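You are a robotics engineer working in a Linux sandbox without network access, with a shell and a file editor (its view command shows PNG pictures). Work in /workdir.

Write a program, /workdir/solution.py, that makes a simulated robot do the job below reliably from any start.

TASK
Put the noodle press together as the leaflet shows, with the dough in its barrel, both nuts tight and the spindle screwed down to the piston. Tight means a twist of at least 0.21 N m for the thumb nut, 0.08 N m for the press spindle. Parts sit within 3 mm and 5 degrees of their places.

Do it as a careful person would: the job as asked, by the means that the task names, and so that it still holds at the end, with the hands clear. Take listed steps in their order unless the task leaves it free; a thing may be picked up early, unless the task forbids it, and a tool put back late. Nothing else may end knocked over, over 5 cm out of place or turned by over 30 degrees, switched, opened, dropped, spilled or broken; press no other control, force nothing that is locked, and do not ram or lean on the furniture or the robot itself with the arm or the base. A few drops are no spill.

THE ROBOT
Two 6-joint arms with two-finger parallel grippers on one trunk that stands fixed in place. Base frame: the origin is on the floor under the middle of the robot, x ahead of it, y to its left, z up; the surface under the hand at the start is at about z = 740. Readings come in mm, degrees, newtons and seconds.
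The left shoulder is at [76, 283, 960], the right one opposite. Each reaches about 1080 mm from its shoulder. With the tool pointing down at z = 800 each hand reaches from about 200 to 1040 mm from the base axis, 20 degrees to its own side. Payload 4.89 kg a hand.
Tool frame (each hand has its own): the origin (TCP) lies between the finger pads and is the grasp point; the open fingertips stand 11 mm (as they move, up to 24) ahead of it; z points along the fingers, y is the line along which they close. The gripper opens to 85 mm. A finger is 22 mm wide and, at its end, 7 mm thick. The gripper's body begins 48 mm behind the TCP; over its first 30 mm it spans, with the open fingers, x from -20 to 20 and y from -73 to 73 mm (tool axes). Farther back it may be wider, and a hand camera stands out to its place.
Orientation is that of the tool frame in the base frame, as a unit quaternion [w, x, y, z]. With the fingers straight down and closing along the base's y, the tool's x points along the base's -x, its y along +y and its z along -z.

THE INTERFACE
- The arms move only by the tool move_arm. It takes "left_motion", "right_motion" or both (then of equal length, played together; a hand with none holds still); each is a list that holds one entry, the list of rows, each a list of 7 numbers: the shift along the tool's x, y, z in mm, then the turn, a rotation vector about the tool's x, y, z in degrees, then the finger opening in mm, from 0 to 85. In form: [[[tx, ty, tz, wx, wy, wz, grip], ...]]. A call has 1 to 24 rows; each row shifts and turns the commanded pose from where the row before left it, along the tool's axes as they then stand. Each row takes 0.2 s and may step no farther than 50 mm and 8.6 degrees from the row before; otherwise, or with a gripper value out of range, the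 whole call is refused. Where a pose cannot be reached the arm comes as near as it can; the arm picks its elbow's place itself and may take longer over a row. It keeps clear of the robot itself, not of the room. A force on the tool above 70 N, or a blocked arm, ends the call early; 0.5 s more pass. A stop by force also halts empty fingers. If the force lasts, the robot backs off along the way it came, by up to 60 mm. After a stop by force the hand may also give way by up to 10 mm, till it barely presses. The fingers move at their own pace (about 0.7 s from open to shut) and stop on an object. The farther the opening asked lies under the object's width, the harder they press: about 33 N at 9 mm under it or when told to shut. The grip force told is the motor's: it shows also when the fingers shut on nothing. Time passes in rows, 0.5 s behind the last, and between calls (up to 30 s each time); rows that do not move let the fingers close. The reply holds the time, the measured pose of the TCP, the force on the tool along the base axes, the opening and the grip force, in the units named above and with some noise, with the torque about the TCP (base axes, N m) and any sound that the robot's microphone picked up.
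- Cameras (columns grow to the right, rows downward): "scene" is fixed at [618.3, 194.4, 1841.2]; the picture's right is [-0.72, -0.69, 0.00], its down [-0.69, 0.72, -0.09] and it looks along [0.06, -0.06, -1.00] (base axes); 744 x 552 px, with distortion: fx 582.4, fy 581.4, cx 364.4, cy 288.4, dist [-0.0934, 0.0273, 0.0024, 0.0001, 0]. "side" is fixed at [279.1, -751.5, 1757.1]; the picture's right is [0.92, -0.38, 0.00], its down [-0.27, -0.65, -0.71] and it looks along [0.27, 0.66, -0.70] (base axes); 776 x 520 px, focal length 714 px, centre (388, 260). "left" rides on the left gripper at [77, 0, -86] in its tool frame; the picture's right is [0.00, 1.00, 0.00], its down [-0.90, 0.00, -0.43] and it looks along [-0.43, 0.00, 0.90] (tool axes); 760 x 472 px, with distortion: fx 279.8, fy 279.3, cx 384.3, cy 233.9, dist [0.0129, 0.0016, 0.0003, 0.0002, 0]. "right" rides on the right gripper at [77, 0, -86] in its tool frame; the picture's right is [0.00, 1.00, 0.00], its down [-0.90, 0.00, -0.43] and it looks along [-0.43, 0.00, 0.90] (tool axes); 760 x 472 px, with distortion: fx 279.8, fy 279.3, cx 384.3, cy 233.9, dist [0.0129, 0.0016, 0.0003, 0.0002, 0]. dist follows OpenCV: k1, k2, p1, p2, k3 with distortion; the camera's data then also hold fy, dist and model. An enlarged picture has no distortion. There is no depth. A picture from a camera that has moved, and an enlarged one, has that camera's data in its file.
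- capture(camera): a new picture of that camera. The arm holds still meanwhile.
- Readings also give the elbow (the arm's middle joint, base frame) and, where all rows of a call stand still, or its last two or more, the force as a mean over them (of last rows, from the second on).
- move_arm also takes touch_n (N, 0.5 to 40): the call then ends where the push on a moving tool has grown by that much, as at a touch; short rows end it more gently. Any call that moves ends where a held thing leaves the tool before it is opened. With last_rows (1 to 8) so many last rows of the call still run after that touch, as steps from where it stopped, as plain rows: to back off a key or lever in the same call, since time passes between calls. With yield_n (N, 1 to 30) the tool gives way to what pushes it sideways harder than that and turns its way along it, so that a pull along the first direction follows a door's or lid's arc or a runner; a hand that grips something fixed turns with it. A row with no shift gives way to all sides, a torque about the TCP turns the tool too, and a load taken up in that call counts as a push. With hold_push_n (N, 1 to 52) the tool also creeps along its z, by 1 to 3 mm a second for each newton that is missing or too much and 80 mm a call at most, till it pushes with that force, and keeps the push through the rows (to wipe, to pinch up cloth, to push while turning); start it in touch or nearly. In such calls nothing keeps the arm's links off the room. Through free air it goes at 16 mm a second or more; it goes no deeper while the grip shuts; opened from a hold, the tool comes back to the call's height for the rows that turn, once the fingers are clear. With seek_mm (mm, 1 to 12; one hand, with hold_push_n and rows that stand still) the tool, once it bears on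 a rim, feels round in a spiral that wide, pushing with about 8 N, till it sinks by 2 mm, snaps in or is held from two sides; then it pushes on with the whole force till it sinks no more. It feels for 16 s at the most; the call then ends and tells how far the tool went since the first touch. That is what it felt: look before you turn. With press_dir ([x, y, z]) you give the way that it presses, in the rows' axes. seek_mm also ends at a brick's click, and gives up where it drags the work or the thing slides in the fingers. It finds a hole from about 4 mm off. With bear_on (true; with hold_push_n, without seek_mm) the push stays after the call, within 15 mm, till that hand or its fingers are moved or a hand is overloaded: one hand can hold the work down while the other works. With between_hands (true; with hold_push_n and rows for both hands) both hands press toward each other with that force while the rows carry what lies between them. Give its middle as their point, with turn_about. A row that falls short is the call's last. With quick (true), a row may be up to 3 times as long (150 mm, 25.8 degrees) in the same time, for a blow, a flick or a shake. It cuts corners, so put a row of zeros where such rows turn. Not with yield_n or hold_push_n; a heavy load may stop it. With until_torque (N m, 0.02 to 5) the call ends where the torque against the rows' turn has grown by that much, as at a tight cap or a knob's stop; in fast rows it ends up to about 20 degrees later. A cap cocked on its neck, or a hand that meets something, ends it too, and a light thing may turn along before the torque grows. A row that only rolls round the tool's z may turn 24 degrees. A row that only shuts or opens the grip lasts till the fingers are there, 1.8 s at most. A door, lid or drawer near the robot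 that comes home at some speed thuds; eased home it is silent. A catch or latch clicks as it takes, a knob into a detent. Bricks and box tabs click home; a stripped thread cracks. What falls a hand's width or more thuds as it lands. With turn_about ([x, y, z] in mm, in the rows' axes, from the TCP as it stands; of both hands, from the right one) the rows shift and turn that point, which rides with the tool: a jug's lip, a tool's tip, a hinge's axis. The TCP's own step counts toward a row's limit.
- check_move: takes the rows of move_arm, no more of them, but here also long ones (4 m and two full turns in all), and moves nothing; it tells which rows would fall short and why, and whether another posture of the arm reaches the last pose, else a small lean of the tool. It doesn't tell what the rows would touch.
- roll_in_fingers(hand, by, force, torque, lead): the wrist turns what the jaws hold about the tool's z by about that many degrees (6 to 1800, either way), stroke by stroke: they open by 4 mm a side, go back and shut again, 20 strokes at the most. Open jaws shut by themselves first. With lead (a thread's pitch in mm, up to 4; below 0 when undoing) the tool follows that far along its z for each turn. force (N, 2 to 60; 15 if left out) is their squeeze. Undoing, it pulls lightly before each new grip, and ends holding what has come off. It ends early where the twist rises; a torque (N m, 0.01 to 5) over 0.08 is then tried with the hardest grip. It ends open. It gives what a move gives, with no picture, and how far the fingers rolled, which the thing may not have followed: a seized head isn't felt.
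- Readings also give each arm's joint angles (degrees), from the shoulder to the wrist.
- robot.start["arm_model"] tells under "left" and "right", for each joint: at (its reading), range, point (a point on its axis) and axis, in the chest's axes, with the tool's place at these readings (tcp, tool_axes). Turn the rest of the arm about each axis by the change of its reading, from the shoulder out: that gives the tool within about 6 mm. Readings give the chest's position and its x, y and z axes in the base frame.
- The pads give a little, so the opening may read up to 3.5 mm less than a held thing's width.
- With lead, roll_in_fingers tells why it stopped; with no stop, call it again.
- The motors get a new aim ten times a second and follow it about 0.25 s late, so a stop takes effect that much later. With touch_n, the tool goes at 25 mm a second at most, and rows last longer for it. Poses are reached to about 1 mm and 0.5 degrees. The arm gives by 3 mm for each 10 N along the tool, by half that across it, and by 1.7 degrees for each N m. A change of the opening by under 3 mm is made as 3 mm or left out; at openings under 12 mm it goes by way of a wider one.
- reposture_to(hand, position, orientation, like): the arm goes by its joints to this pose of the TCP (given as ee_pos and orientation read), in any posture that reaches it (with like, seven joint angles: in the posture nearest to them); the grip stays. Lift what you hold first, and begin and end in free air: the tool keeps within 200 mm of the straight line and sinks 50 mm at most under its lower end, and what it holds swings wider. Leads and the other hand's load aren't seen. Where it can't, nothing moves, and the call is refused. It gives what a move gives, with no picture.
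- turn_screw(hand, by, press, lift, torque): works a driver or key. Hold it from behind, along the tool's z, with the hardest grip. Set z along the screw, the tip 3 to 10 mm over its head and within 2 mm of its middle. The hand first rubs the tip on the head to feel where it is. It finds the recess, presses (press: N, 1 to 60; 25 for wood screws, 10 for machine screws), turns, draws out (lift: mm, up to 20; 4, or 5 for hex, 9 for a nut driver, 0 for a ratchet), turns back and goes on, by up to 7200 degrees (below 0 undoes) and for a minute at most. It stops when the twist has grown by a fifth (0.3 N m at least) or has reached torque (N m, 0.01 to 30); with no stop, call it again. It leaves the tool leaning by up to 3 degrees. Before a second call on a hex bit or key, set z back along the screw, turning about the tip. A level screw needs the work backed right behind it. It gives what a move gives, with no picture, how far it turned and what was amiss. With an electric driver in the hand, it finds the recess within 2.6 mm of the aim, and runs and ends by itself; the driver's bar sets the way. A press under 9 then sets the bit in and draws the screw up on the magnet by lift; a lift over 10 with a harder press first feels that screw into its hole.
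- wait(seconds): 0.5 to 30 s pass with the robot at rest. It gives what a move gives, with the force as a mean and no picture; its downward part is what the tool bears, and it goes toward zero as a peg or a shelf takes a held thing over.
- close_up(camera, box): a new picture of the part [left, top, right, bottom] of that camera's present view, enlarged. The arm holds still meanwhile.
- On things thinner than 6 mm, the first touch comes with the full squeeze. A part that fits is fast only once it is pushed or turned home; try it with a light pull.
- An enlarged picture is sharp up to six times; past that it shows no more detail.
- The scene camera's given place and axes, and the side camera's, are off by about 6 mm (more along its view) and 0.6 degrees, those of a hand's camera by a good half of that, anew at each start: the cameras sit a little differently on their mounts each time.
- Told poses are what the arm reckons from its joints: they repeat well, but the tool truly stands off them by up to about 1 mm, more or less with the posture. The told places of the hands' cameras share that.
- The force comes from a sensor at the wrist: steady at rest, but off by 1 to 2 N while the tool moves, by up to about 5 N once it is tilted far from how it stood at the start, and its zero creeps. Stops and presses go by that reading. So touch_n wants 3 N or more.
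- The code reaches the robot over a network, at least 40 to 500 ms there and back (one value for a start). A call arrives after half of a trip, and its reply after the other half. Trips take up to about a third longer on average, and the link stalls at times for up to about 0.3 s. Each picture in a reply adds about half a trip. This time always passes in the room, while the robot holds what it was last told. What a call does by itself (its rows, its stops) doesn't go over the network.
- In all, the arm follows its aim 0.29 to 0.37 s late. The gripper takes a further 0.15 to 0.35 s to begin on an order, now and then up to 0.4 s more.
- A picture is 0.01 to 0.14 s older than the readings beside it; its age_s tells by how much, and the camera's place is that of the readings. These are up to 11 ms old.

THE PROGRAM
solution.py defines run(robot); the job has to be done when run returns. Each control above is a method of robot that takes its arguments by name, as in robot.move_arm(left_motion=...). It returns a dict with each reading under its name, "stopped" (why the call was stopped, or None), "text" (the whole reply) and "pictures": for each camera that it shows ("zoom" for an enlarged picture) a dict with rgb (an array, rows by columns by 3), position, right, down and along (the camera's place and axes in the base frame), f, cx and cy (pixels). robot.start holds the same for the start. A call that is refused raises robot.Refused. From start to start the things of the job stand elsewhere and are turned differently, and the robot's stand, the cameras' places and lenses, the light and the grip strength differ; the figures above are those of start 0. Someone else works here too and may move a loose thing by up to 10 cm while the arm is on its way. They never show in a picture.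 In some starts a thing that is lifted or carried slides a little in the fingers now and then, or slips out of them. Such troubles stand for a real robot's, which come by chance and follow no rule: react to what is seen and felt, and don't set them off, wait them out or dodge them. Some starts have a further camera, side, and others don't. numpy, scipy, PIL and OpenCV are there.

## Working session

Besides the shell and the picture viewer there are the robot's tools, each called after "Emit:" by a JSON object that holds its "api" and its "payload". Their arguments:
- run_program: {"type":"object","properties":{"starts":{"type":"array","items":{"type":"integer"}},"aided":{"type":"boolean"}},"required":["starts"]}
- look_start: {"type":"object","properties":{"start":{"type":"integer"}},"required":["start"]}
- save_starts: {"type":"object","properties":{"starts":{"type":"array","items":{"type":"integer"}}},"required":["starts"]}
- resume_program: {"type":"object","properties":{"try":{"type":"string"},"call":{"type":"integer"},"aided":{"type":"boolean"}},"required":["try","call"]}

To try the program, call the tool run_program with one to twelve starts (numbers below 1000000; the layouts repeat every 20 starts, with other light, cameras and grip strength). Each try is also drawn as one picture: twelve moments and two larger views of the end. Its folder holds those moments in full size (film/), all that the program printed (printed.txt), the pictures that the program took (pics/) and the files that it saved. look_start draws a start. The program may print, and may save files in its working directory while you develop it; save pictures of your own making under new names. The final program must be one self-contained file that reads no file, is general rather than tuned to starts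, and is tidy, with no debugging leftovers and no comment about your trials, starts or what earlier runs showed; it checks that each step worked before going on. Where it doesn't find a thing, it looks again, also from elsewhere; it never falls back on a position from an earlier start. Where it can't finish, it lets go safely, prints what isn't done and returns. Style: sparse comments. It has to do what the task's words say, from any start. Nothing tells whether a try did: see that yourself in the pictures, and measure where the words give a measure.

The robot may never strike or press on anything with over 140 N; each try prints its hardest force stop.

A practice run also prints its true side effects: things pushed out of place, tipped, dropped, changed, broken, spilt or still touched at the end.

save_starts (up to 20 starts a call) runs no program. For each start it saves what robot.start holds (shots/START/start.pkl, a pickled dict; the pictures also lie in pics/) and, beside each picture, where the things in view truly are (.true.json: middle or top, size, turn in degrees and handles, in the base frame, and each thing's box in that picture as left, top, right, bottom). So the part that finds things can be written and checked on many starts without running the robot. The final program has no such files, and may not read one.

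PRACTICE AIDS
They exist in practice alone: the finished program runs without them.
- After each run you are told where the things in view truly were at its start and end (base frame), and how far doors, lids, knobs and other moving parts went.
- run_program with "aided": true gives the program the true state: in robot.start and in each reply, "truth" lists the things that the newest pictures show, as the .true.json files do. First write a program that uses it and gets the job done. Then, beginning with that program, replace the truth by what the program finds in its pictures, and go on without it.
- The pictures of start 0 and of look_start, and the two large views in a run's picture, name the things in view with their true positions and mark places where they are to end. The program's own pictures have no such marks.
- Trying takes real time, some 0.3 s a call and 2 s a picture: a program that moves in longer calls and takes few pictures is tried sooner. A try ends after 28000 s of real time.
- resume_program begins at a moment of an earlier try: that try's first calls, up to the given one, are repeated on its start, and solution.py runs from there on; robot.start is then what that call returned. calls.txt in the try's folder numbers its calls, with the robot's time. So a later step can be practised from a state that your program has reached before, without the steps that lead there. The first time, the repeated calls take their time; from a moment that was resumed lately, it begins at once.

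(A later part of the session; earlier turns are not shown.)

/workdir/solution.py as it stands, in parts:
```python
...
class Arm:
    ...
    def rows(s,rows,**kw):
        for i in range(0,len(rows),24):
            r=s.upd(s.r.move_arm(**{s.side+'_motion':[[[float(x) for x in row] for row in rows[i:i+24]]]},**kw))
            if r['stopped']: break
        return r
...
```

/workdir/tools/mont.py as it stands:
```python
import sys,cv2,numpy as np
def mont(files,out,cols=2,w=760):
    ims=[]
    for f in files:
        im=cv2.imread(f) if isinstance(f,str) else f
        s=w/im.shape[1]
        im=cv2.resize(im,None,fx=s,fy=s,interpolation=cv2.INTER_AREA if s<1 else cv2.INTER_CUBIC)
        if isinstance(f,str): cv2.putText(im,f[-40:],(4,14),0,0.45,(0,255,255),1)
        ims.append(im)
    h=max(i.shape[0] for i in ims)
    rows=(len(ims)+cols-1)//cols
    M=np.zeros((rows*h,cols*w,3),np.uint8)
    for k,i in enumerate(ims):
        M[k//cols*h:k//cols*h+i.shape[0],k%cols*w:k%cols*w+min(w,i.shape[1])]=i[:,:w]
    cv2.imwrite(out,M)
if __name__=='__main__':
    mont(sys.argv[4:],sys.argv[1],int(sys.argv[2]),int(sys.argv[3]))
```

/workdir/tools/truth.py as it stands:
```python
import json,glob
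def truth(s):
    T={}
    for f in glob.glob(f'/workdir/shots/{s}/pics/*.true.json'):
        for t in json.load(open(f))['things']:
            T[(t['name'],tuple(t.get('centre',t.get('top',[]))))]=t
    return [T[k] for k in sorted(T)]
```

View /workdir/view/a.png

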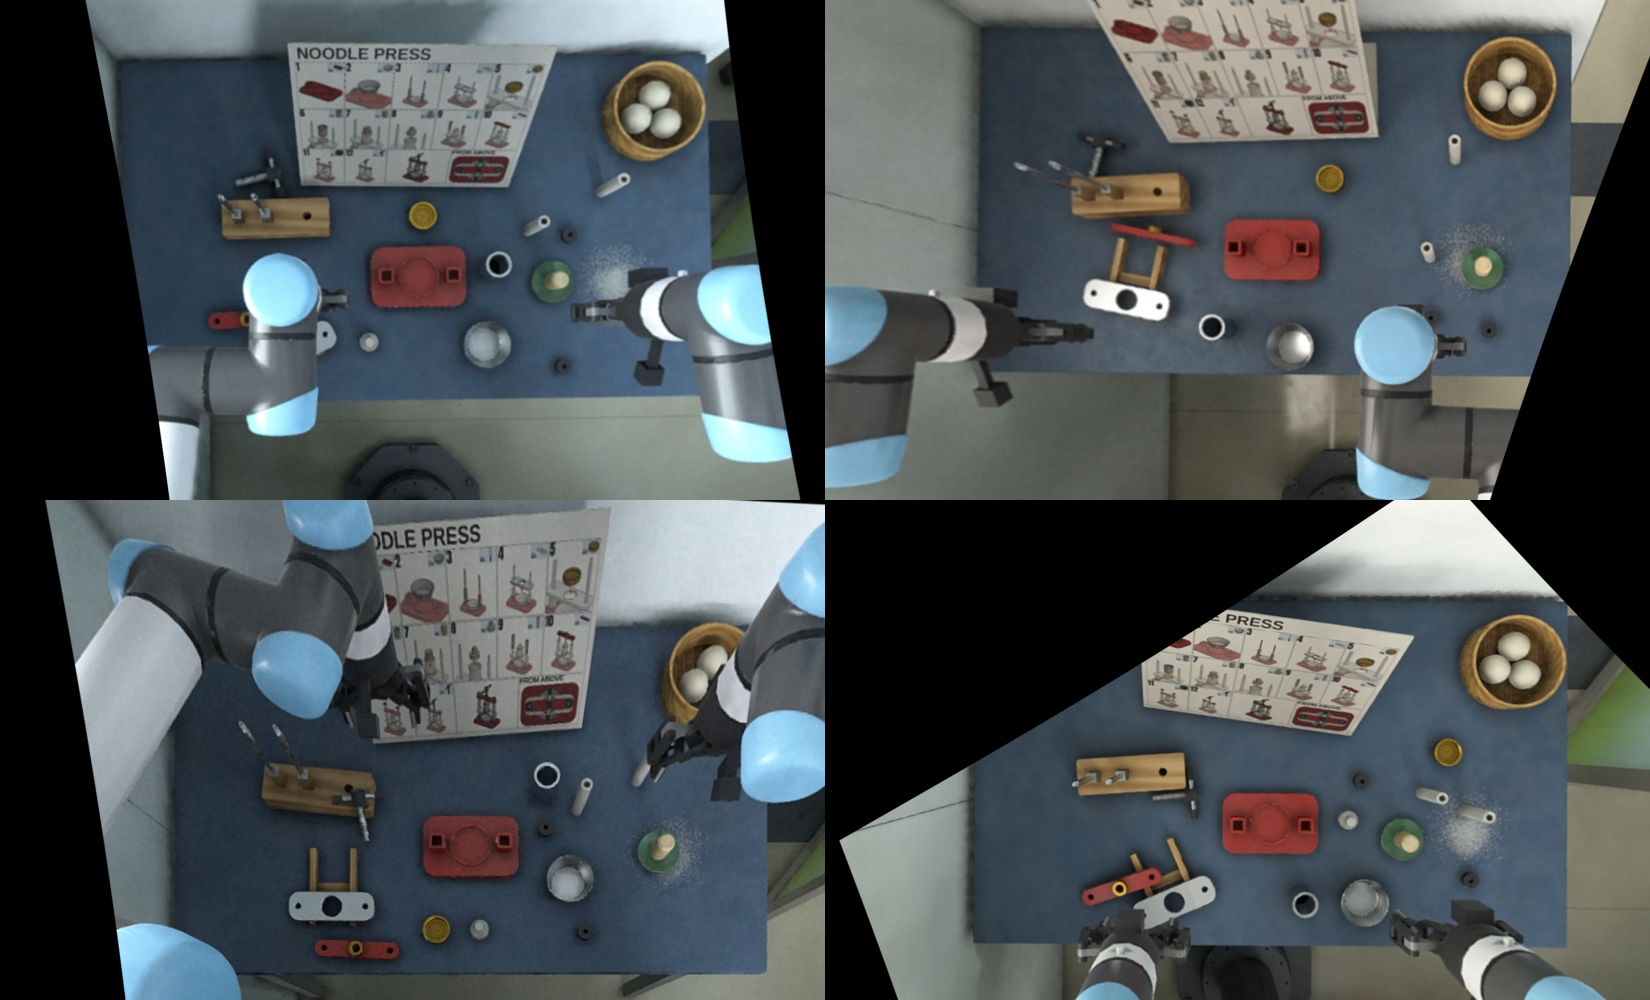

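```bash
cd /workdir
mkdir -p src; cat > src/10_geometry.py <<'E'
"""Assembles the noodle press: finds each part by its outline, plans a grasp, fits it and checks it."""
import itertools
from collections import namedtuple

import cv2
import numpy as np
from scipy.spatial import cKDTree
from scipy.spatial.transform import Rotation

norm = np.linalg.norm
UP = np.array([0.0, 0.0, 1.0])


# ---------------------------------------------------------------- poses (4 x 4, mm and degrees)

def shift(x=0.0, y=0.0, z=0.0):
    T = np.eye(4)
    T[:3, 3] = x, y, z
    return T


def turn(x=0.0, y=0.0, z=0.0):
    T = np.eye(4)
    T[:3, :3] = cv2.Rodrigues(np.radians([x, y, z]).astype(float))[0]
    return T


def inv(T):
    out = np.eye(4)
    out[:3, :3] = T[:3, :3].T
    out[:3, 3] = -T[:3, :3].T @ T[:3, 3]
    return out


def apply(T, X):
    return np.asarray(X, float) @ T[:3, :3].T + T[:3, 3]


def at(T, position):
    out = T.copy()
    out[:3, 3] = position
    return out


def rotvec(T):
    return np.degrees(Rotation.from_matrix(T[:3, :3]).as_rotvec())


def unit(v):
    return v / (norm(v, axis=-1, keepdims=True) + 1e-12)


def wrap(angle):
    return (angle + 180) % 360 - 180


def heading(v):
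    return np.degrees(np.arctan2(v[1], v[0]))


def lean(T):
    return np.degrees(np.arccos(np.clip(T[2, 2], -1, 1)))


def between(A, B, share):
    return at(A @ turn(*(rotvec(inv(A) @ B) * share)), A[:3, 3] + share * (B[:3, 3] - A[:3, 3]))


def spread(low, high, step):
    n = max(1, int(np.ceil(abs(high - low) / step)))
    return low + (np.arange(n) + 0.5) * (high - low) / n


# ---------------------------------------------------------------- solids

def rounded_loop(length, width, corner, step):
    """Points and outward normals round a rectangle with rounded corners."""
    a, b = length / 2 - corner, width / 2 - corner
    centres = np.array([[a, b], [-a, b], [-a, -b], [a, -b]])
    points, normals = [], []
    for k in range(4):
        if corner > 0:
            angle = spread(k * np.pi / 2, (k + 1) * np.pi / 2, min(step / corner, 0.8))
            n = np.c_[np.cos(angle), np.sin(angle)]
            points.append(centres[k] + corner * n)
            normals.append(n)
        side = centres[(k + 1) % 4] - centres[k]
        if norm(side) > 1e-6:
            share = spread(0, 1, step / norm(side))[:, None]
            n = np.tile(unit(np.array([side[1], -side[0]])), (len(share), 1))
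            points.append(centres[k] + share * side + corner * n)
            normals.append(n)
    return np.vstack(points), np.vstack(normals)


def rounded_distance(xy, length, width, corner):
    qx, qy = np.abs(xy[..., 0]) - length / 2 + corner, np.abs(xy[..., 1]) - width / 2 + corner
    return np.hypot(np.maximum(qx, 0), np.maximum(qy, 0)) + np.minimum(np.maximum(qx, qy), 0) - corner


def lifted(xy, z):
    return np.c_[xy, np.broadcast_to(z, len(xy))]


def level_edge(xy, normals, z):
    return np.c_[lifted(xy, z), -normals[:, 1], normals[:, 0], np.zeros(len(xy))]


class Lathe:
    """A solid turned about z; the profile lists (radius, height) anticlockwise."""

    def __init__(self, paint, profile, frame=np.eye(4), ragged=False):
        self.paint, self.frame, self.ragged = paint, frame, ragged
        self.profile = np.array(profile, float)
        self.sides = list(zip(self.profile, np.roll(self.profile, -1, 0)))
        self.origin = np.array([-20.0, self.profile[:, 1].min() - 4])
        polygon = self.profile.copy()
        polygon[polygon[:, 0] == 0, 0] = -19
        mask = np.zeros(((polygon.max(0) + 4 - self.origin) * 10).astype(int)[::-1], np.uint8)
        cv2.fillPoly(mask, [np.round((polygon - self.origin) * 10).astype(np.int32)], 1)
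        self.table = (cv2.distanceTransform(1 - mask, cv2.DIST_L2, 5)
                      - cv2.distanceTransform(mask, cv2.DIST_L2, 5)) / 10

    def distance(self, X):
        column = ((np.hypot(X[..., 0], X[..., 1]) - self.origin[0]) * 10 + 0.5).astype(int)
        row = ((X[..., 2] - self.origin[1]) * 10 + 0.5).astype(int)
        return self.table[row.clip(0, self.table.shape[0] - 1), column.clip(0, self.table.shape[1] - 1)]

    def creases(self, step):
        return [level_edge(*rounded_loop(2 * r, 2 * r, r, step), z) for r, z in self.profile if r > 0]

    def limbs(self, eye, step):
        edges = []
        for a, b in self.sides:
            if b[1] - a[1] < 2.5:
                continue
            cosine = (a[0] + (b[0] - a[0]) / (b[1] - a[1]) * (eye[2] - a[1])) / (norm(eye[:2]) + 1e-9)
            if abs(cosine) < 0.95:
                rz = a + spread(0, 1, step / norm(b - a))[:, None] * (b - a)
                for sign in (1, -1):
                    angle = np.arctan2(eye[1], eye[0]) + sign * np.arccos(cosine)
                    plane = np.array([[np.cos(angle), np.sin(angle), 0], UP])
                    edges.append(np.c_[rz @ plane, np.tile(unit(b - a) @ plane, (len(rz), 1))])
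        return edges

    def skin(self, step):
        patches = []
        for a, b in self.sides:
            if a[0] + b[0] > 0:
                slope = unit(b - a)
                for r, z in a + spread(0, 1, step / norm(b - a))[:, None] * (b - a):
                    xy, n = rounded_loop(2 * r, 2 * r, r, step)
                    patches.append(np.c_[lifted(xy, z), lifted(n * slope[1], -slope[0])])
        return patches


class Slab:
    """A rounded rectangle between two heights; a hole is (x, width, corner radius, chamfer)."""

    ragged = False

    def __init__(self, paint, length, width, low, high, corner=0.0, holes=(), frame=np.eye(4)):
        self.paint, self.frame = paint, frame
        self.size, self.low, self.high, self.holes = (length, width, corner), low, high, holes

    def plan_distance(self, xy):
        d = rounded_distance(xy, *self.size)
        for x, width, corner, _ in self.holes:
            d = np.maximum(d, -rounded_distance(xy - [x, 0], width, width, corner))
        return d

    def distance(self, X):
        return np.maximum(self.plan_distance(X[..., :2]), np.maximum(self.low - X[..., 2], X[..., 2] - self.high))

    def creases(self, step):
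        edges = [level_edge(*rounded_loop(*self.size, step), z) for z in (self.low, self.high)]
        for x, width, corner, chamfer in self.holes:
            for wider, z in {(0, self.high - chamfer), (chamfer, self.high), (0, self.low + chamfer)}:
                xy, n = rounded_loop(width + 2 * wider, width + 2 * wider, corner and corner + wider, step)
                edges.append(level_edge(xy + [x, 0], n, z))
        return edges

    def limbs(self, eye, step):
        length, width, corner = self.size
        xy = rounded_loop(length, width, max(corner, 0.01), 2.0)[0]
        bearing = wrap(heading((xy - eye[:2]).T) - heading(-eye[:2]))
        z = spread(self.low, self.high, step)
        return [np.c_[lifted(np.tile(xy[k], (len(z), 1)), z), np.tile(UP, (len(z), 1))]
                for k in (bearing.argmin(), bearing.argmax()) if np.ptp(bearing) < 170]

    def skin(self, step):
        length, width, _ = self.size
        xy, n = rounded_loop(*self.size, step)
        patches = [np.c_[lifted(xy, z), lifted(n, 0)] for z in spread(self.low, self.high, step)]
        xy = np.array(list(itertools.product(spread(-length / 2, length / 2, step),
                                             spread(-width / 2, width / 2, step))))
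        xy = xy[self.plan_distance(xy) < -0.5]
        return patches + [np.c_[lifted(xy, z), lifted(0 * xy, up)] for z, up in ((self.low, -1), (self.high, 1))]


def moved(T, rows):
    return np.c_[apply(T, rows[:, :3]), rows[:, 3:6] @ T[:3, :3].T, rows[:, 6:]]


class Shape:
    """A union of solids. Edges are rows of point and tangent, the skin rows of point and normal."""

    def __init__(self, *solids):
        self.solids, self.cache = solids, {}
        skins = [moved(s.frame, np.vstack(s.skin(4.0))) for s in solids]
        skin = np.vstack(skins)
        bare = self.distance(skin[:, :3] + 0.5 * skin[:, 3:]) > 0
        self.skin = skin[bare]
        self.paints = np.repeat([s.paint for s in solids], [len(s) for s in skins])[bare]
        self.points = np.vstack([self.skin[:, :3], self.creases(4.0)[:, :3]])
        self.middle = (self.points.min(0) + self.points.max(0)) / 2
        self.radius = norm(self.points - self.middle, axis=1).max()

    def distance(self, X):
        return np.min([s.distance(apply(inv(s.frame), X)) for s in self.solids], axis=0)

    def creases(self, step):
        if step not in self.cache:
            self.cache[step] = np.vstack([moved(s.frame, np.vstack(s.creases(step))) for s in self.solids])
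        return self.cache[step]

    def hides(self, X, eye):
        ray = unit(eye - X)
        nearest = ((self.middle - X) * ray).sum(1)
        miss = norm(X + nearest[:, None] * ray - self.middle, axis=1)
        half = np.sqrt(np.maximum(self.radius ** 2 - miss ** 2, 0))
        crossing = (half > 0) & (nearest + half > 0)
        first, last = np.maximum(nearest - half, 0.5)[crossing, None], (nearest + half)[crossing, None]
        way = first + (last - first) * np.linspace(0, 1, int(20 + self.radius / 3)) ** np.where(first < 1, 2, 1)
        hidden = np.zeros(len(X), bool)
        hidden[crossing] = (self.distance(X[crossing, None] + way[..., None] * ray[crossing, None]) < -0.25).any(1)
        return hidden

    def outline(self, eye, step):
        limbs = [moved(s.frame, edge) for s in self.solids for edge in s.limbs(apply(inv(s.frame), eye), step)]
        edges = np.vstack([self.creases(step)] + limbs)
        return edges[~self.hides(edges[:, :3], eye)]
E
cat > tools/dev.py <<'E'
import sys,glob,pickle,numpy as np,cv2,types
sys.path.insert(0,'/workdir/tools')
np.set_printoptions(precision=2,suppress=True,linewidth=170)
from mont import mont
from truth import truth
for _f in sorted(glob.glob('/workdir/src/*.py')):
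    exec(compile(open(_f).read(),_f,'exec'))
E
cat > tools/measure.py <<'E'
# dev-only generic fitter: params -> list of (rgb, projector, edges in world)
from dev import *
from scipy.ndimage import map_coordinates
def camT(p):
    T=np.eye(4); T[:3,:3]=Rotation.from_matrix(np.array([p['right'],p['down'],p['along']]).T).as_matrix(); T[:3,3]=p['position']; return T
def prj(p,T,X):
    v=apply(inv(T),X); return v[:,:2]/v[:,2:]*p['f']+[p['cx'],p['cy']]
def nudge(v): return shift(*v[:3])@turn(*v[3:6])
def peaks(p,uv,n,rng):
    if 'sm' not in p: p['sm']=cv2.GaussianBlur(p['rgb'].astype(np.float32),(0,0),1.0)
    o=np.arange(-rng-2,rng+3); t=np.c_[-n[:,1],n[:,0]]
    S=0
    for k in(-2,0,2):
        q=(uv[:,None]+o[None,:,None]*n[:,None]+k*t[:,None]).astype(np.float32)
        S=S+cv2.remap(p['sm'],q[...,0],q[...,1],cv2.INTER_LINEAR,borderMode=cv2.BORDER_REPLICATE)/3
    g=norm(S[:,2:]-S[:,:-2],axis=2)/2
    a,b,c=g[:,:-2],g[:,1:-1],g[:,2:]
    off=o[2:-2]+np.clip(0.5*(a-c)/np.minimum(a-2*b+c,-1e-6),-.5,.5)
    sc=np.where((b>=a)&(b>c)&(b>1.2),b/(b+3),0)*np.exp(-.5*(off/(rng/2))**2)
    k=sc.argmax(1); i=np.arange(len(k))
    return off[i,k],np.where(sc[i,k]>0,b[i,k]/(b[i,k]+4),0)
def alledges(solids,eye,step):
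    return np.vstack([moved(s.frame,e) for s in solids for e in s.creases(step)+s.limbs(apply(inv(s.frame),eye),step)])
def gfit(P,x,build,place,free,ranges=(16,10,6,4,3,3),step=1.5,hide=None,out=None,prior=0.05):
    """x: dict; build(x)->solids; place(x,i)->(camT,objT)"""
    x=dict(x); x0=dict(x)
    for rng in ranges:
        sh=Shape(*build(x)); J=[];r=[];W=[];ims=[]
        alt={k:{**x,k:x[k]+0.02} for k in free}; asol={k:build(alt[k]) if not k.startswith('_') else None for k in free}
        for i,p in enumerate(P):
            C,O=place(x,i); eye=apply(inv(O),C[:3,3]); E=sh.outline(eye,step)
            if hide: E=E[~hide(x,i,apply(O,E[:,:3]),C[:3,3])]
            uv=prj(p,C,apply(O,E[:,:3])); ok=(uv>3).all(1)&(uv<np.array(p['rgb'].shape[1::-1])-4).all(1); E=E[ok];uv=uv[ok]
            t=unit(prj(p,C,apply(O,E[:,:3]+.1*E[:,3:]))-uv); n=np.c_[t[:,1],-t[:,0]]
            off,w=peaks(p,uv,n,rng); cols=[]
            for k in free:
                C2,O2=place(alt[k],i); X=E[:,:3]
                if asol[k] is not None:
                    A=alledges(asol[k],eye,0.25);B=alledges(sh.solids,eye,0.25)
                    def foot(A):
                        a=A[cKDTree(A[:,:3]).query(X)[1]]; return a[:,:3]+((X-a[:,:3])*a[:,3:]).sum(1)[:,None]*a[:,3:]
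                    X=X+foot(A)-foot(B)
                cols.append(((prj(p,C2,apply(O2,X))-uv)*n).sum(1)/.02)
            J.append(np.array(cols).T.reshape(len(uv),-1)); r.append(off); W.append(w/(1+(off/(rng/3))**2))
            im=cv2.resize(cv2.cvtColor(np.clip(p['rgb']*1.3,0,255).astype(np.uint8),cv2.COLOR_RGB2BGR),None,fx=2,fy=2)
            for u,ww in zip(uv,W[-1]): cv2.circle(im,tuple(np.round(u*2+.5).astype(int)),1,(0,255,0) if ww>.15 else (255,0,255),-1)
            ims.append(im)
        per=[np.sqrt((w*a*a).sum()/w.sum()) for w,a in zip(W,r)]
        J=np.vstack(J);r=np.concatenate(r);W=np.concatenate(W)
        H=J.T@(J*W[:,None])+prior*np.eye(len(free))
        d=np.linalg.solve(H,J.T@(W*r)+prior*np.array([x0[k]-x[k] for k in free]))
        for k,dd in zip(free,d): x[k]+=dd
    print('rms',np.array(per)); print({k:round(float(v),2) for k,v in x.items() if k in free})
    if out: mont(ims[:6],out,2,980)
    return x
E
cat > /tmp/m1.py <<'E'
import sys; sys.path.insert(0,'/workdir/tools')
from measure import *
A=pickle.load(open('runs/005_start11/pics.pkl','rb'))
P=[A[i] for i in (2,4,9,10,0,6,8)]
off=np.array([1.1,0,0.1])
def build(x):
    return [Slab('red',x['L'],x['W'],0,x['h'],20),Lathe('red',[(x['r1'],x['h']),(x['r2'],x['h']),(x['r2'],x['rh']),(x['r3'],x['rh'])])]+[Slab('red',x['so'],x['so'],x['h'],x['top'],x['sc'],[(0,x['si'],0,x['ch'])],shift(s*x['sp'])) for s in(1,-1)]
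def place(x,i):
    C=shift(*-off)@camT(P[i])@nudge([x['_c%d'%k] for k in range(6)])
    return C,shift(x['_x'],x['_y'],x['_z'])@turn(x['_a'],x['_b'],0)@turn(0,0,x['_yaw'])
x=dict(L=190,W=120,h=14,r1=37,r2=41,r3=37,rh=17,so=31,top=38,sc=4,si=19,ch=1.5,sp=66,_x=710,_y=110,_z=740,_a=0,_b=0,_yaw=-90,**{'_c%d'%k:0 for k in range(6)})
pose=['_x','_y','_z','_yaw']+['_c%d'%k for k in range(6)]
x=gfit(P,x,build,place,pose,(40,30,24,16,16,10))
x=gfit(P,x,build,place,pose+'h r1 r2 r3 rh so top sc si ch sp _a _b'.split(),(10,8,6,6,4,4,3),out='view/a.png')
E
time python3 /tmp/m1.py
```

```text
rms [2.27 1.96 2.63 2.27 1.62 1.72 2.21]
{'_x': 709.93, '_y': 110.61, '_z': 738.21, '_yaw': -92.59, '_c0': 2.41, '_c1': 2.15, '_c2': -0.4, '_c3': 1.3, '_c4': 0.53, '_c5': 2.25}
rms [0.8  0.77 1.02 0.93 0.72 0.79 0.98]
{'h': 8.04, 'r1': 37.95, 'r2': 40.73, 'r3': 36.21, 'rh': 12.07, 'so': 29.82, 'top': 32.59, 'sc': 4.15, 'si': 18.44, 'ch': 0.71, 'sp': 65.91, '_x': 709.93, '_y': 110.28, '_z': 744.5, '_a': 0.57, '_b': 0.3, '_yaw': -92.02, '_c0': 3.66, '_c1': -1.1, '_c2': 0.89, '_c3': 0.61, '_c4': 0.3, '_c5': 1.95}
real	0m14.202s
user	0m14.639s
sys	0m0.450s
```

View /workdir/view/a.png

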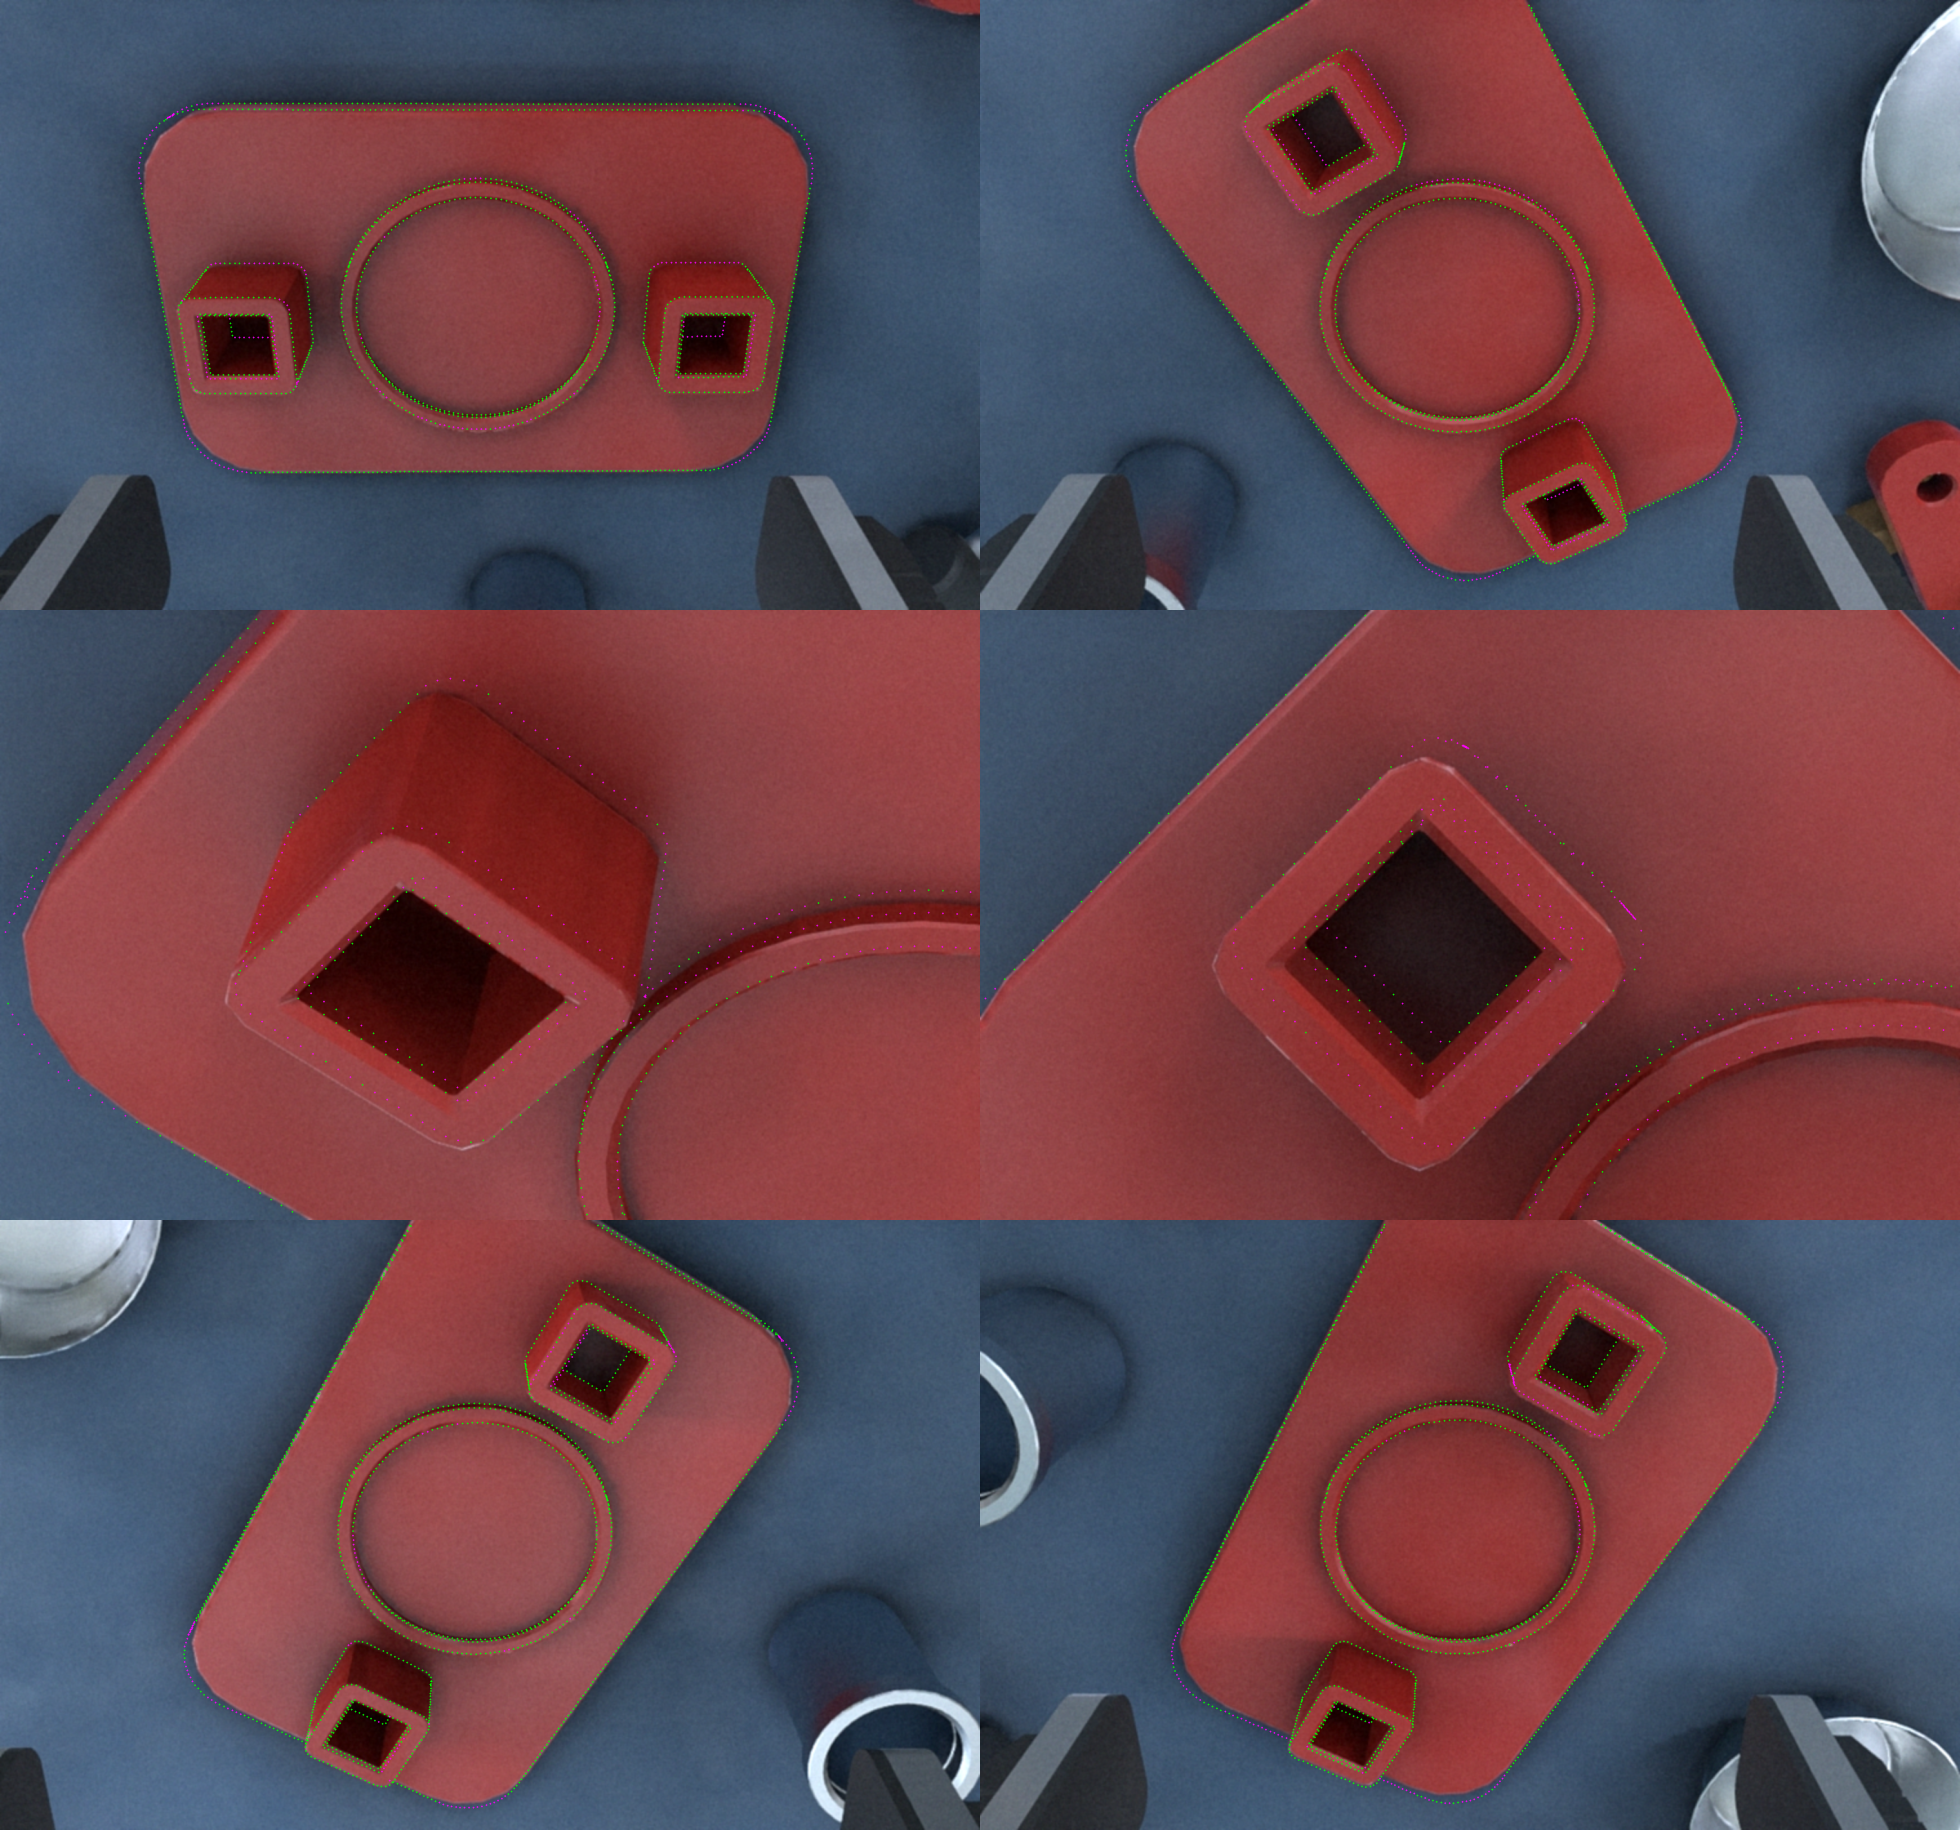

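```bash
cd /workdir; python3 - <<'E'
s=open('src/10_geometry.py').read()
s=s.replace("""    def __init__(self, paint, length, width, low, high, corner=0.0, holes=(), frame=np.eye(4)):
        self.paint, self.frame = paint, frame
""","""    def __init__(self, paint, length, width, low, high, corner=0.0, holes=(), frame=np.eye(4), bevel=0.0):
        self.paint, self.frame, self.bevel = paint, frame, bevel
""")
s=s.replace("""        return np.maximum(self.plan_distance(X[..., :2]), np.maximum(self.low - X[..., 2], X[..., 2] - self.high))
""","""        above = X[..., 2] - self.high
        d = rounded_distance(X, *self.size)
        d = np.maximum(np.maximum(d, (d + above + self.bevel) * 0.7), np.maximum(self.low - X[..., 2], above))
        for x, width, corner, chamfer in self.holes:
            inner = -rounded_distance(X - [x, 0, 0], width, width, corner)
            d = np.maximum(d, np.maximum(inner, (inner + above + chamfer) * 0.7))
        return d
""")
s=s.replace("""    def plan_distance(self, xy):
        d = rounded_distance(xy, *self.size)
        for x, width, corner, _ in self.holes:
            d = np.maximum(d, -rounded_distance(xy - [x, 0], width, width, corner))
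        return d

""","")
s=s.replace("xy = xy[self.plan_distance(xy) < -0.5]","xy = xy[self.distance(lifted(xy, self.high - 1)) < -0.5]")
s=s.replace("""        edges = [level_edge(*rounded_loop(*self.size, step), z) for z in (self.low, self.high)]
""","""        length, width, corner = self.size
        edges = [level_edge(*rounded_loop(length - 2 * less, width - 2 * less, max(corner - less, 0), step), z)
                 for less, z in {(0, self.low), (0, self.high - self.bevel), (self.bevel, self.high)}]
""")
s=s.replace("z = spread(self.low, self.high, step)\n        return [np.c_[lifted(np.tile","z = spread(self.low, self.high - self.bevel, step)\n        return [np.c_[lifted(np.tile")
s=s.replace(", ragged=False):\n        self.paint, self.frame, self.ragged = paint, frame, ragged","):\n        self.paint, self.frame = paint, frame").replace("    ragged = False\n\n","")
open('src/10_geometry.py','w').write(s)
E
cat > /tmp/m1.py <<'E'
import sys; sys.path.insert(0,'/workdir/tools')
from measure import *
A=pickle.load(open('runs/005_start11/pics.pkl','rb'))
P=[A[i] for i in (2,8,9,10,0,6,4)]
off=np.array([1.1,0,0.1])
def build(x):
    return [Slab('red',x['L'],x['W'],0,x['h'],x['c'],bevel=x['bv']),Lathe('red',[(x['r1'],x['h']),(x['r2'],x['h']),(x['r2'],x['rh']),(x['r3'],x['rh'])])]+[Slab('red',x['so'],x['so'],x['h'],x['top'],x['sc'],[(0,x['si'],0,x['ch'])],shift(s*x['sp']),bevel=x['sb']) for s in(1,-1)]
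def place(x,i):
    C=shift(*-off)@camT(P[i])@nudge([x['_c%d'%k] for k in range(6)])
    return C,shift(x['_x'],x['_y'],x['_z'])@nudge([x.get('_v%d%d'%(i,k),0) for k in range(6)])@turn(x['_a'],x['_b'],0)@turn(0,0,x['_yaw'])
x=dict(L=190,W=120,h=12,c=24,bv=1.5,sb=.5,r1=37,r2=40.5,r3=37,rh=16,so=30,top=38,sc=4,si=19,ch=1.5,sp=66,_x=710,_y=110,_z=740,_a=0,_b=0,_yaw=-90,**{'_c%d'%k:0 for k in range(6)})
pose=['_x','_y']+['_c%d'%k for k in range(6)]
x=gfit(P,x,build,place,pose,(40,30,24,16,16,10,10,8,6,6))
x=gfit(P,x,build,place,pose+'h c r1 r2 r3 rh so sc si sp'.split(),(10,8,6,6,4,4,3))
x=gfit(P,x,build,place,['_v%d%d'%(i,k) for i in range(7) for k in range(3)]+'h c r1 r2 r3 rh so sc si sp'.split(),(10,8,6,6,4,4,3))
x=gfit(P,x,build,place,['_v%d%d'%(i,k) for i in range(7) for k in range(6)]+'h c r1 r2 r3 rh so sc si sp bv sb ch'.split(),(6,4,4,3,3,3),out='view/a.png',step=1)
im=cv2.imread('view/a.png'); cv2.imwrite('view/a.png',im[:im.shape[0]*2//3])
E
time python3 /tmp/m1.py
```

```text
rms [1.78 1.86 2.28 1.66 1.36 1.5  1.54]
{'_x': 710.2, '_y': 110.5, '_c0': 0.42, '_c1': 2.58, '_c2': 2.04, '_c3': 1.4, '_c4': 0.93, '_c5': -0.16}
rms [0.73 0.73 0.88 1.01 0.66 0.66 0.63]
{'h': 14.38, 'c': 26.18, 'r1': 37.25, 'r2': 40.75, 'r3': 36.12, 'rh': 16.88, 'so': 30.3, 'sc': 5.02, 'si': 18.17, 'sp': 65.93, '_x': 710.09, '_y': 110.05, '_c0': 3.49, '_c1': -2.35, '_c2': 0.94, '_c3': 0.36, '_c4': 0.32, '_c5': -0.08}Traceback (most recent call last):
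  File "/tmp/m1.py", line 15, in <module>
    x=gfit(P,x,build,place,['_v%d%d'%(i,k) for i in range(7) for k in range(3)]+'h c r1 r2 r3 rh so sc si sp'.split(),(10,8,6,6,4,4,3))
  File "/workdir/tools/measure.py", line 29, in gfit
    alt={k:{**x,k:x[k]+0.02} for k in free}; asol={k:build(alt[k]) if not k.startswith('_') else None for k in free}
                  ~^^^
KeyError: '_v00'

real	0m16.235s
user	0m16.793s
sys	0m0.464s
```

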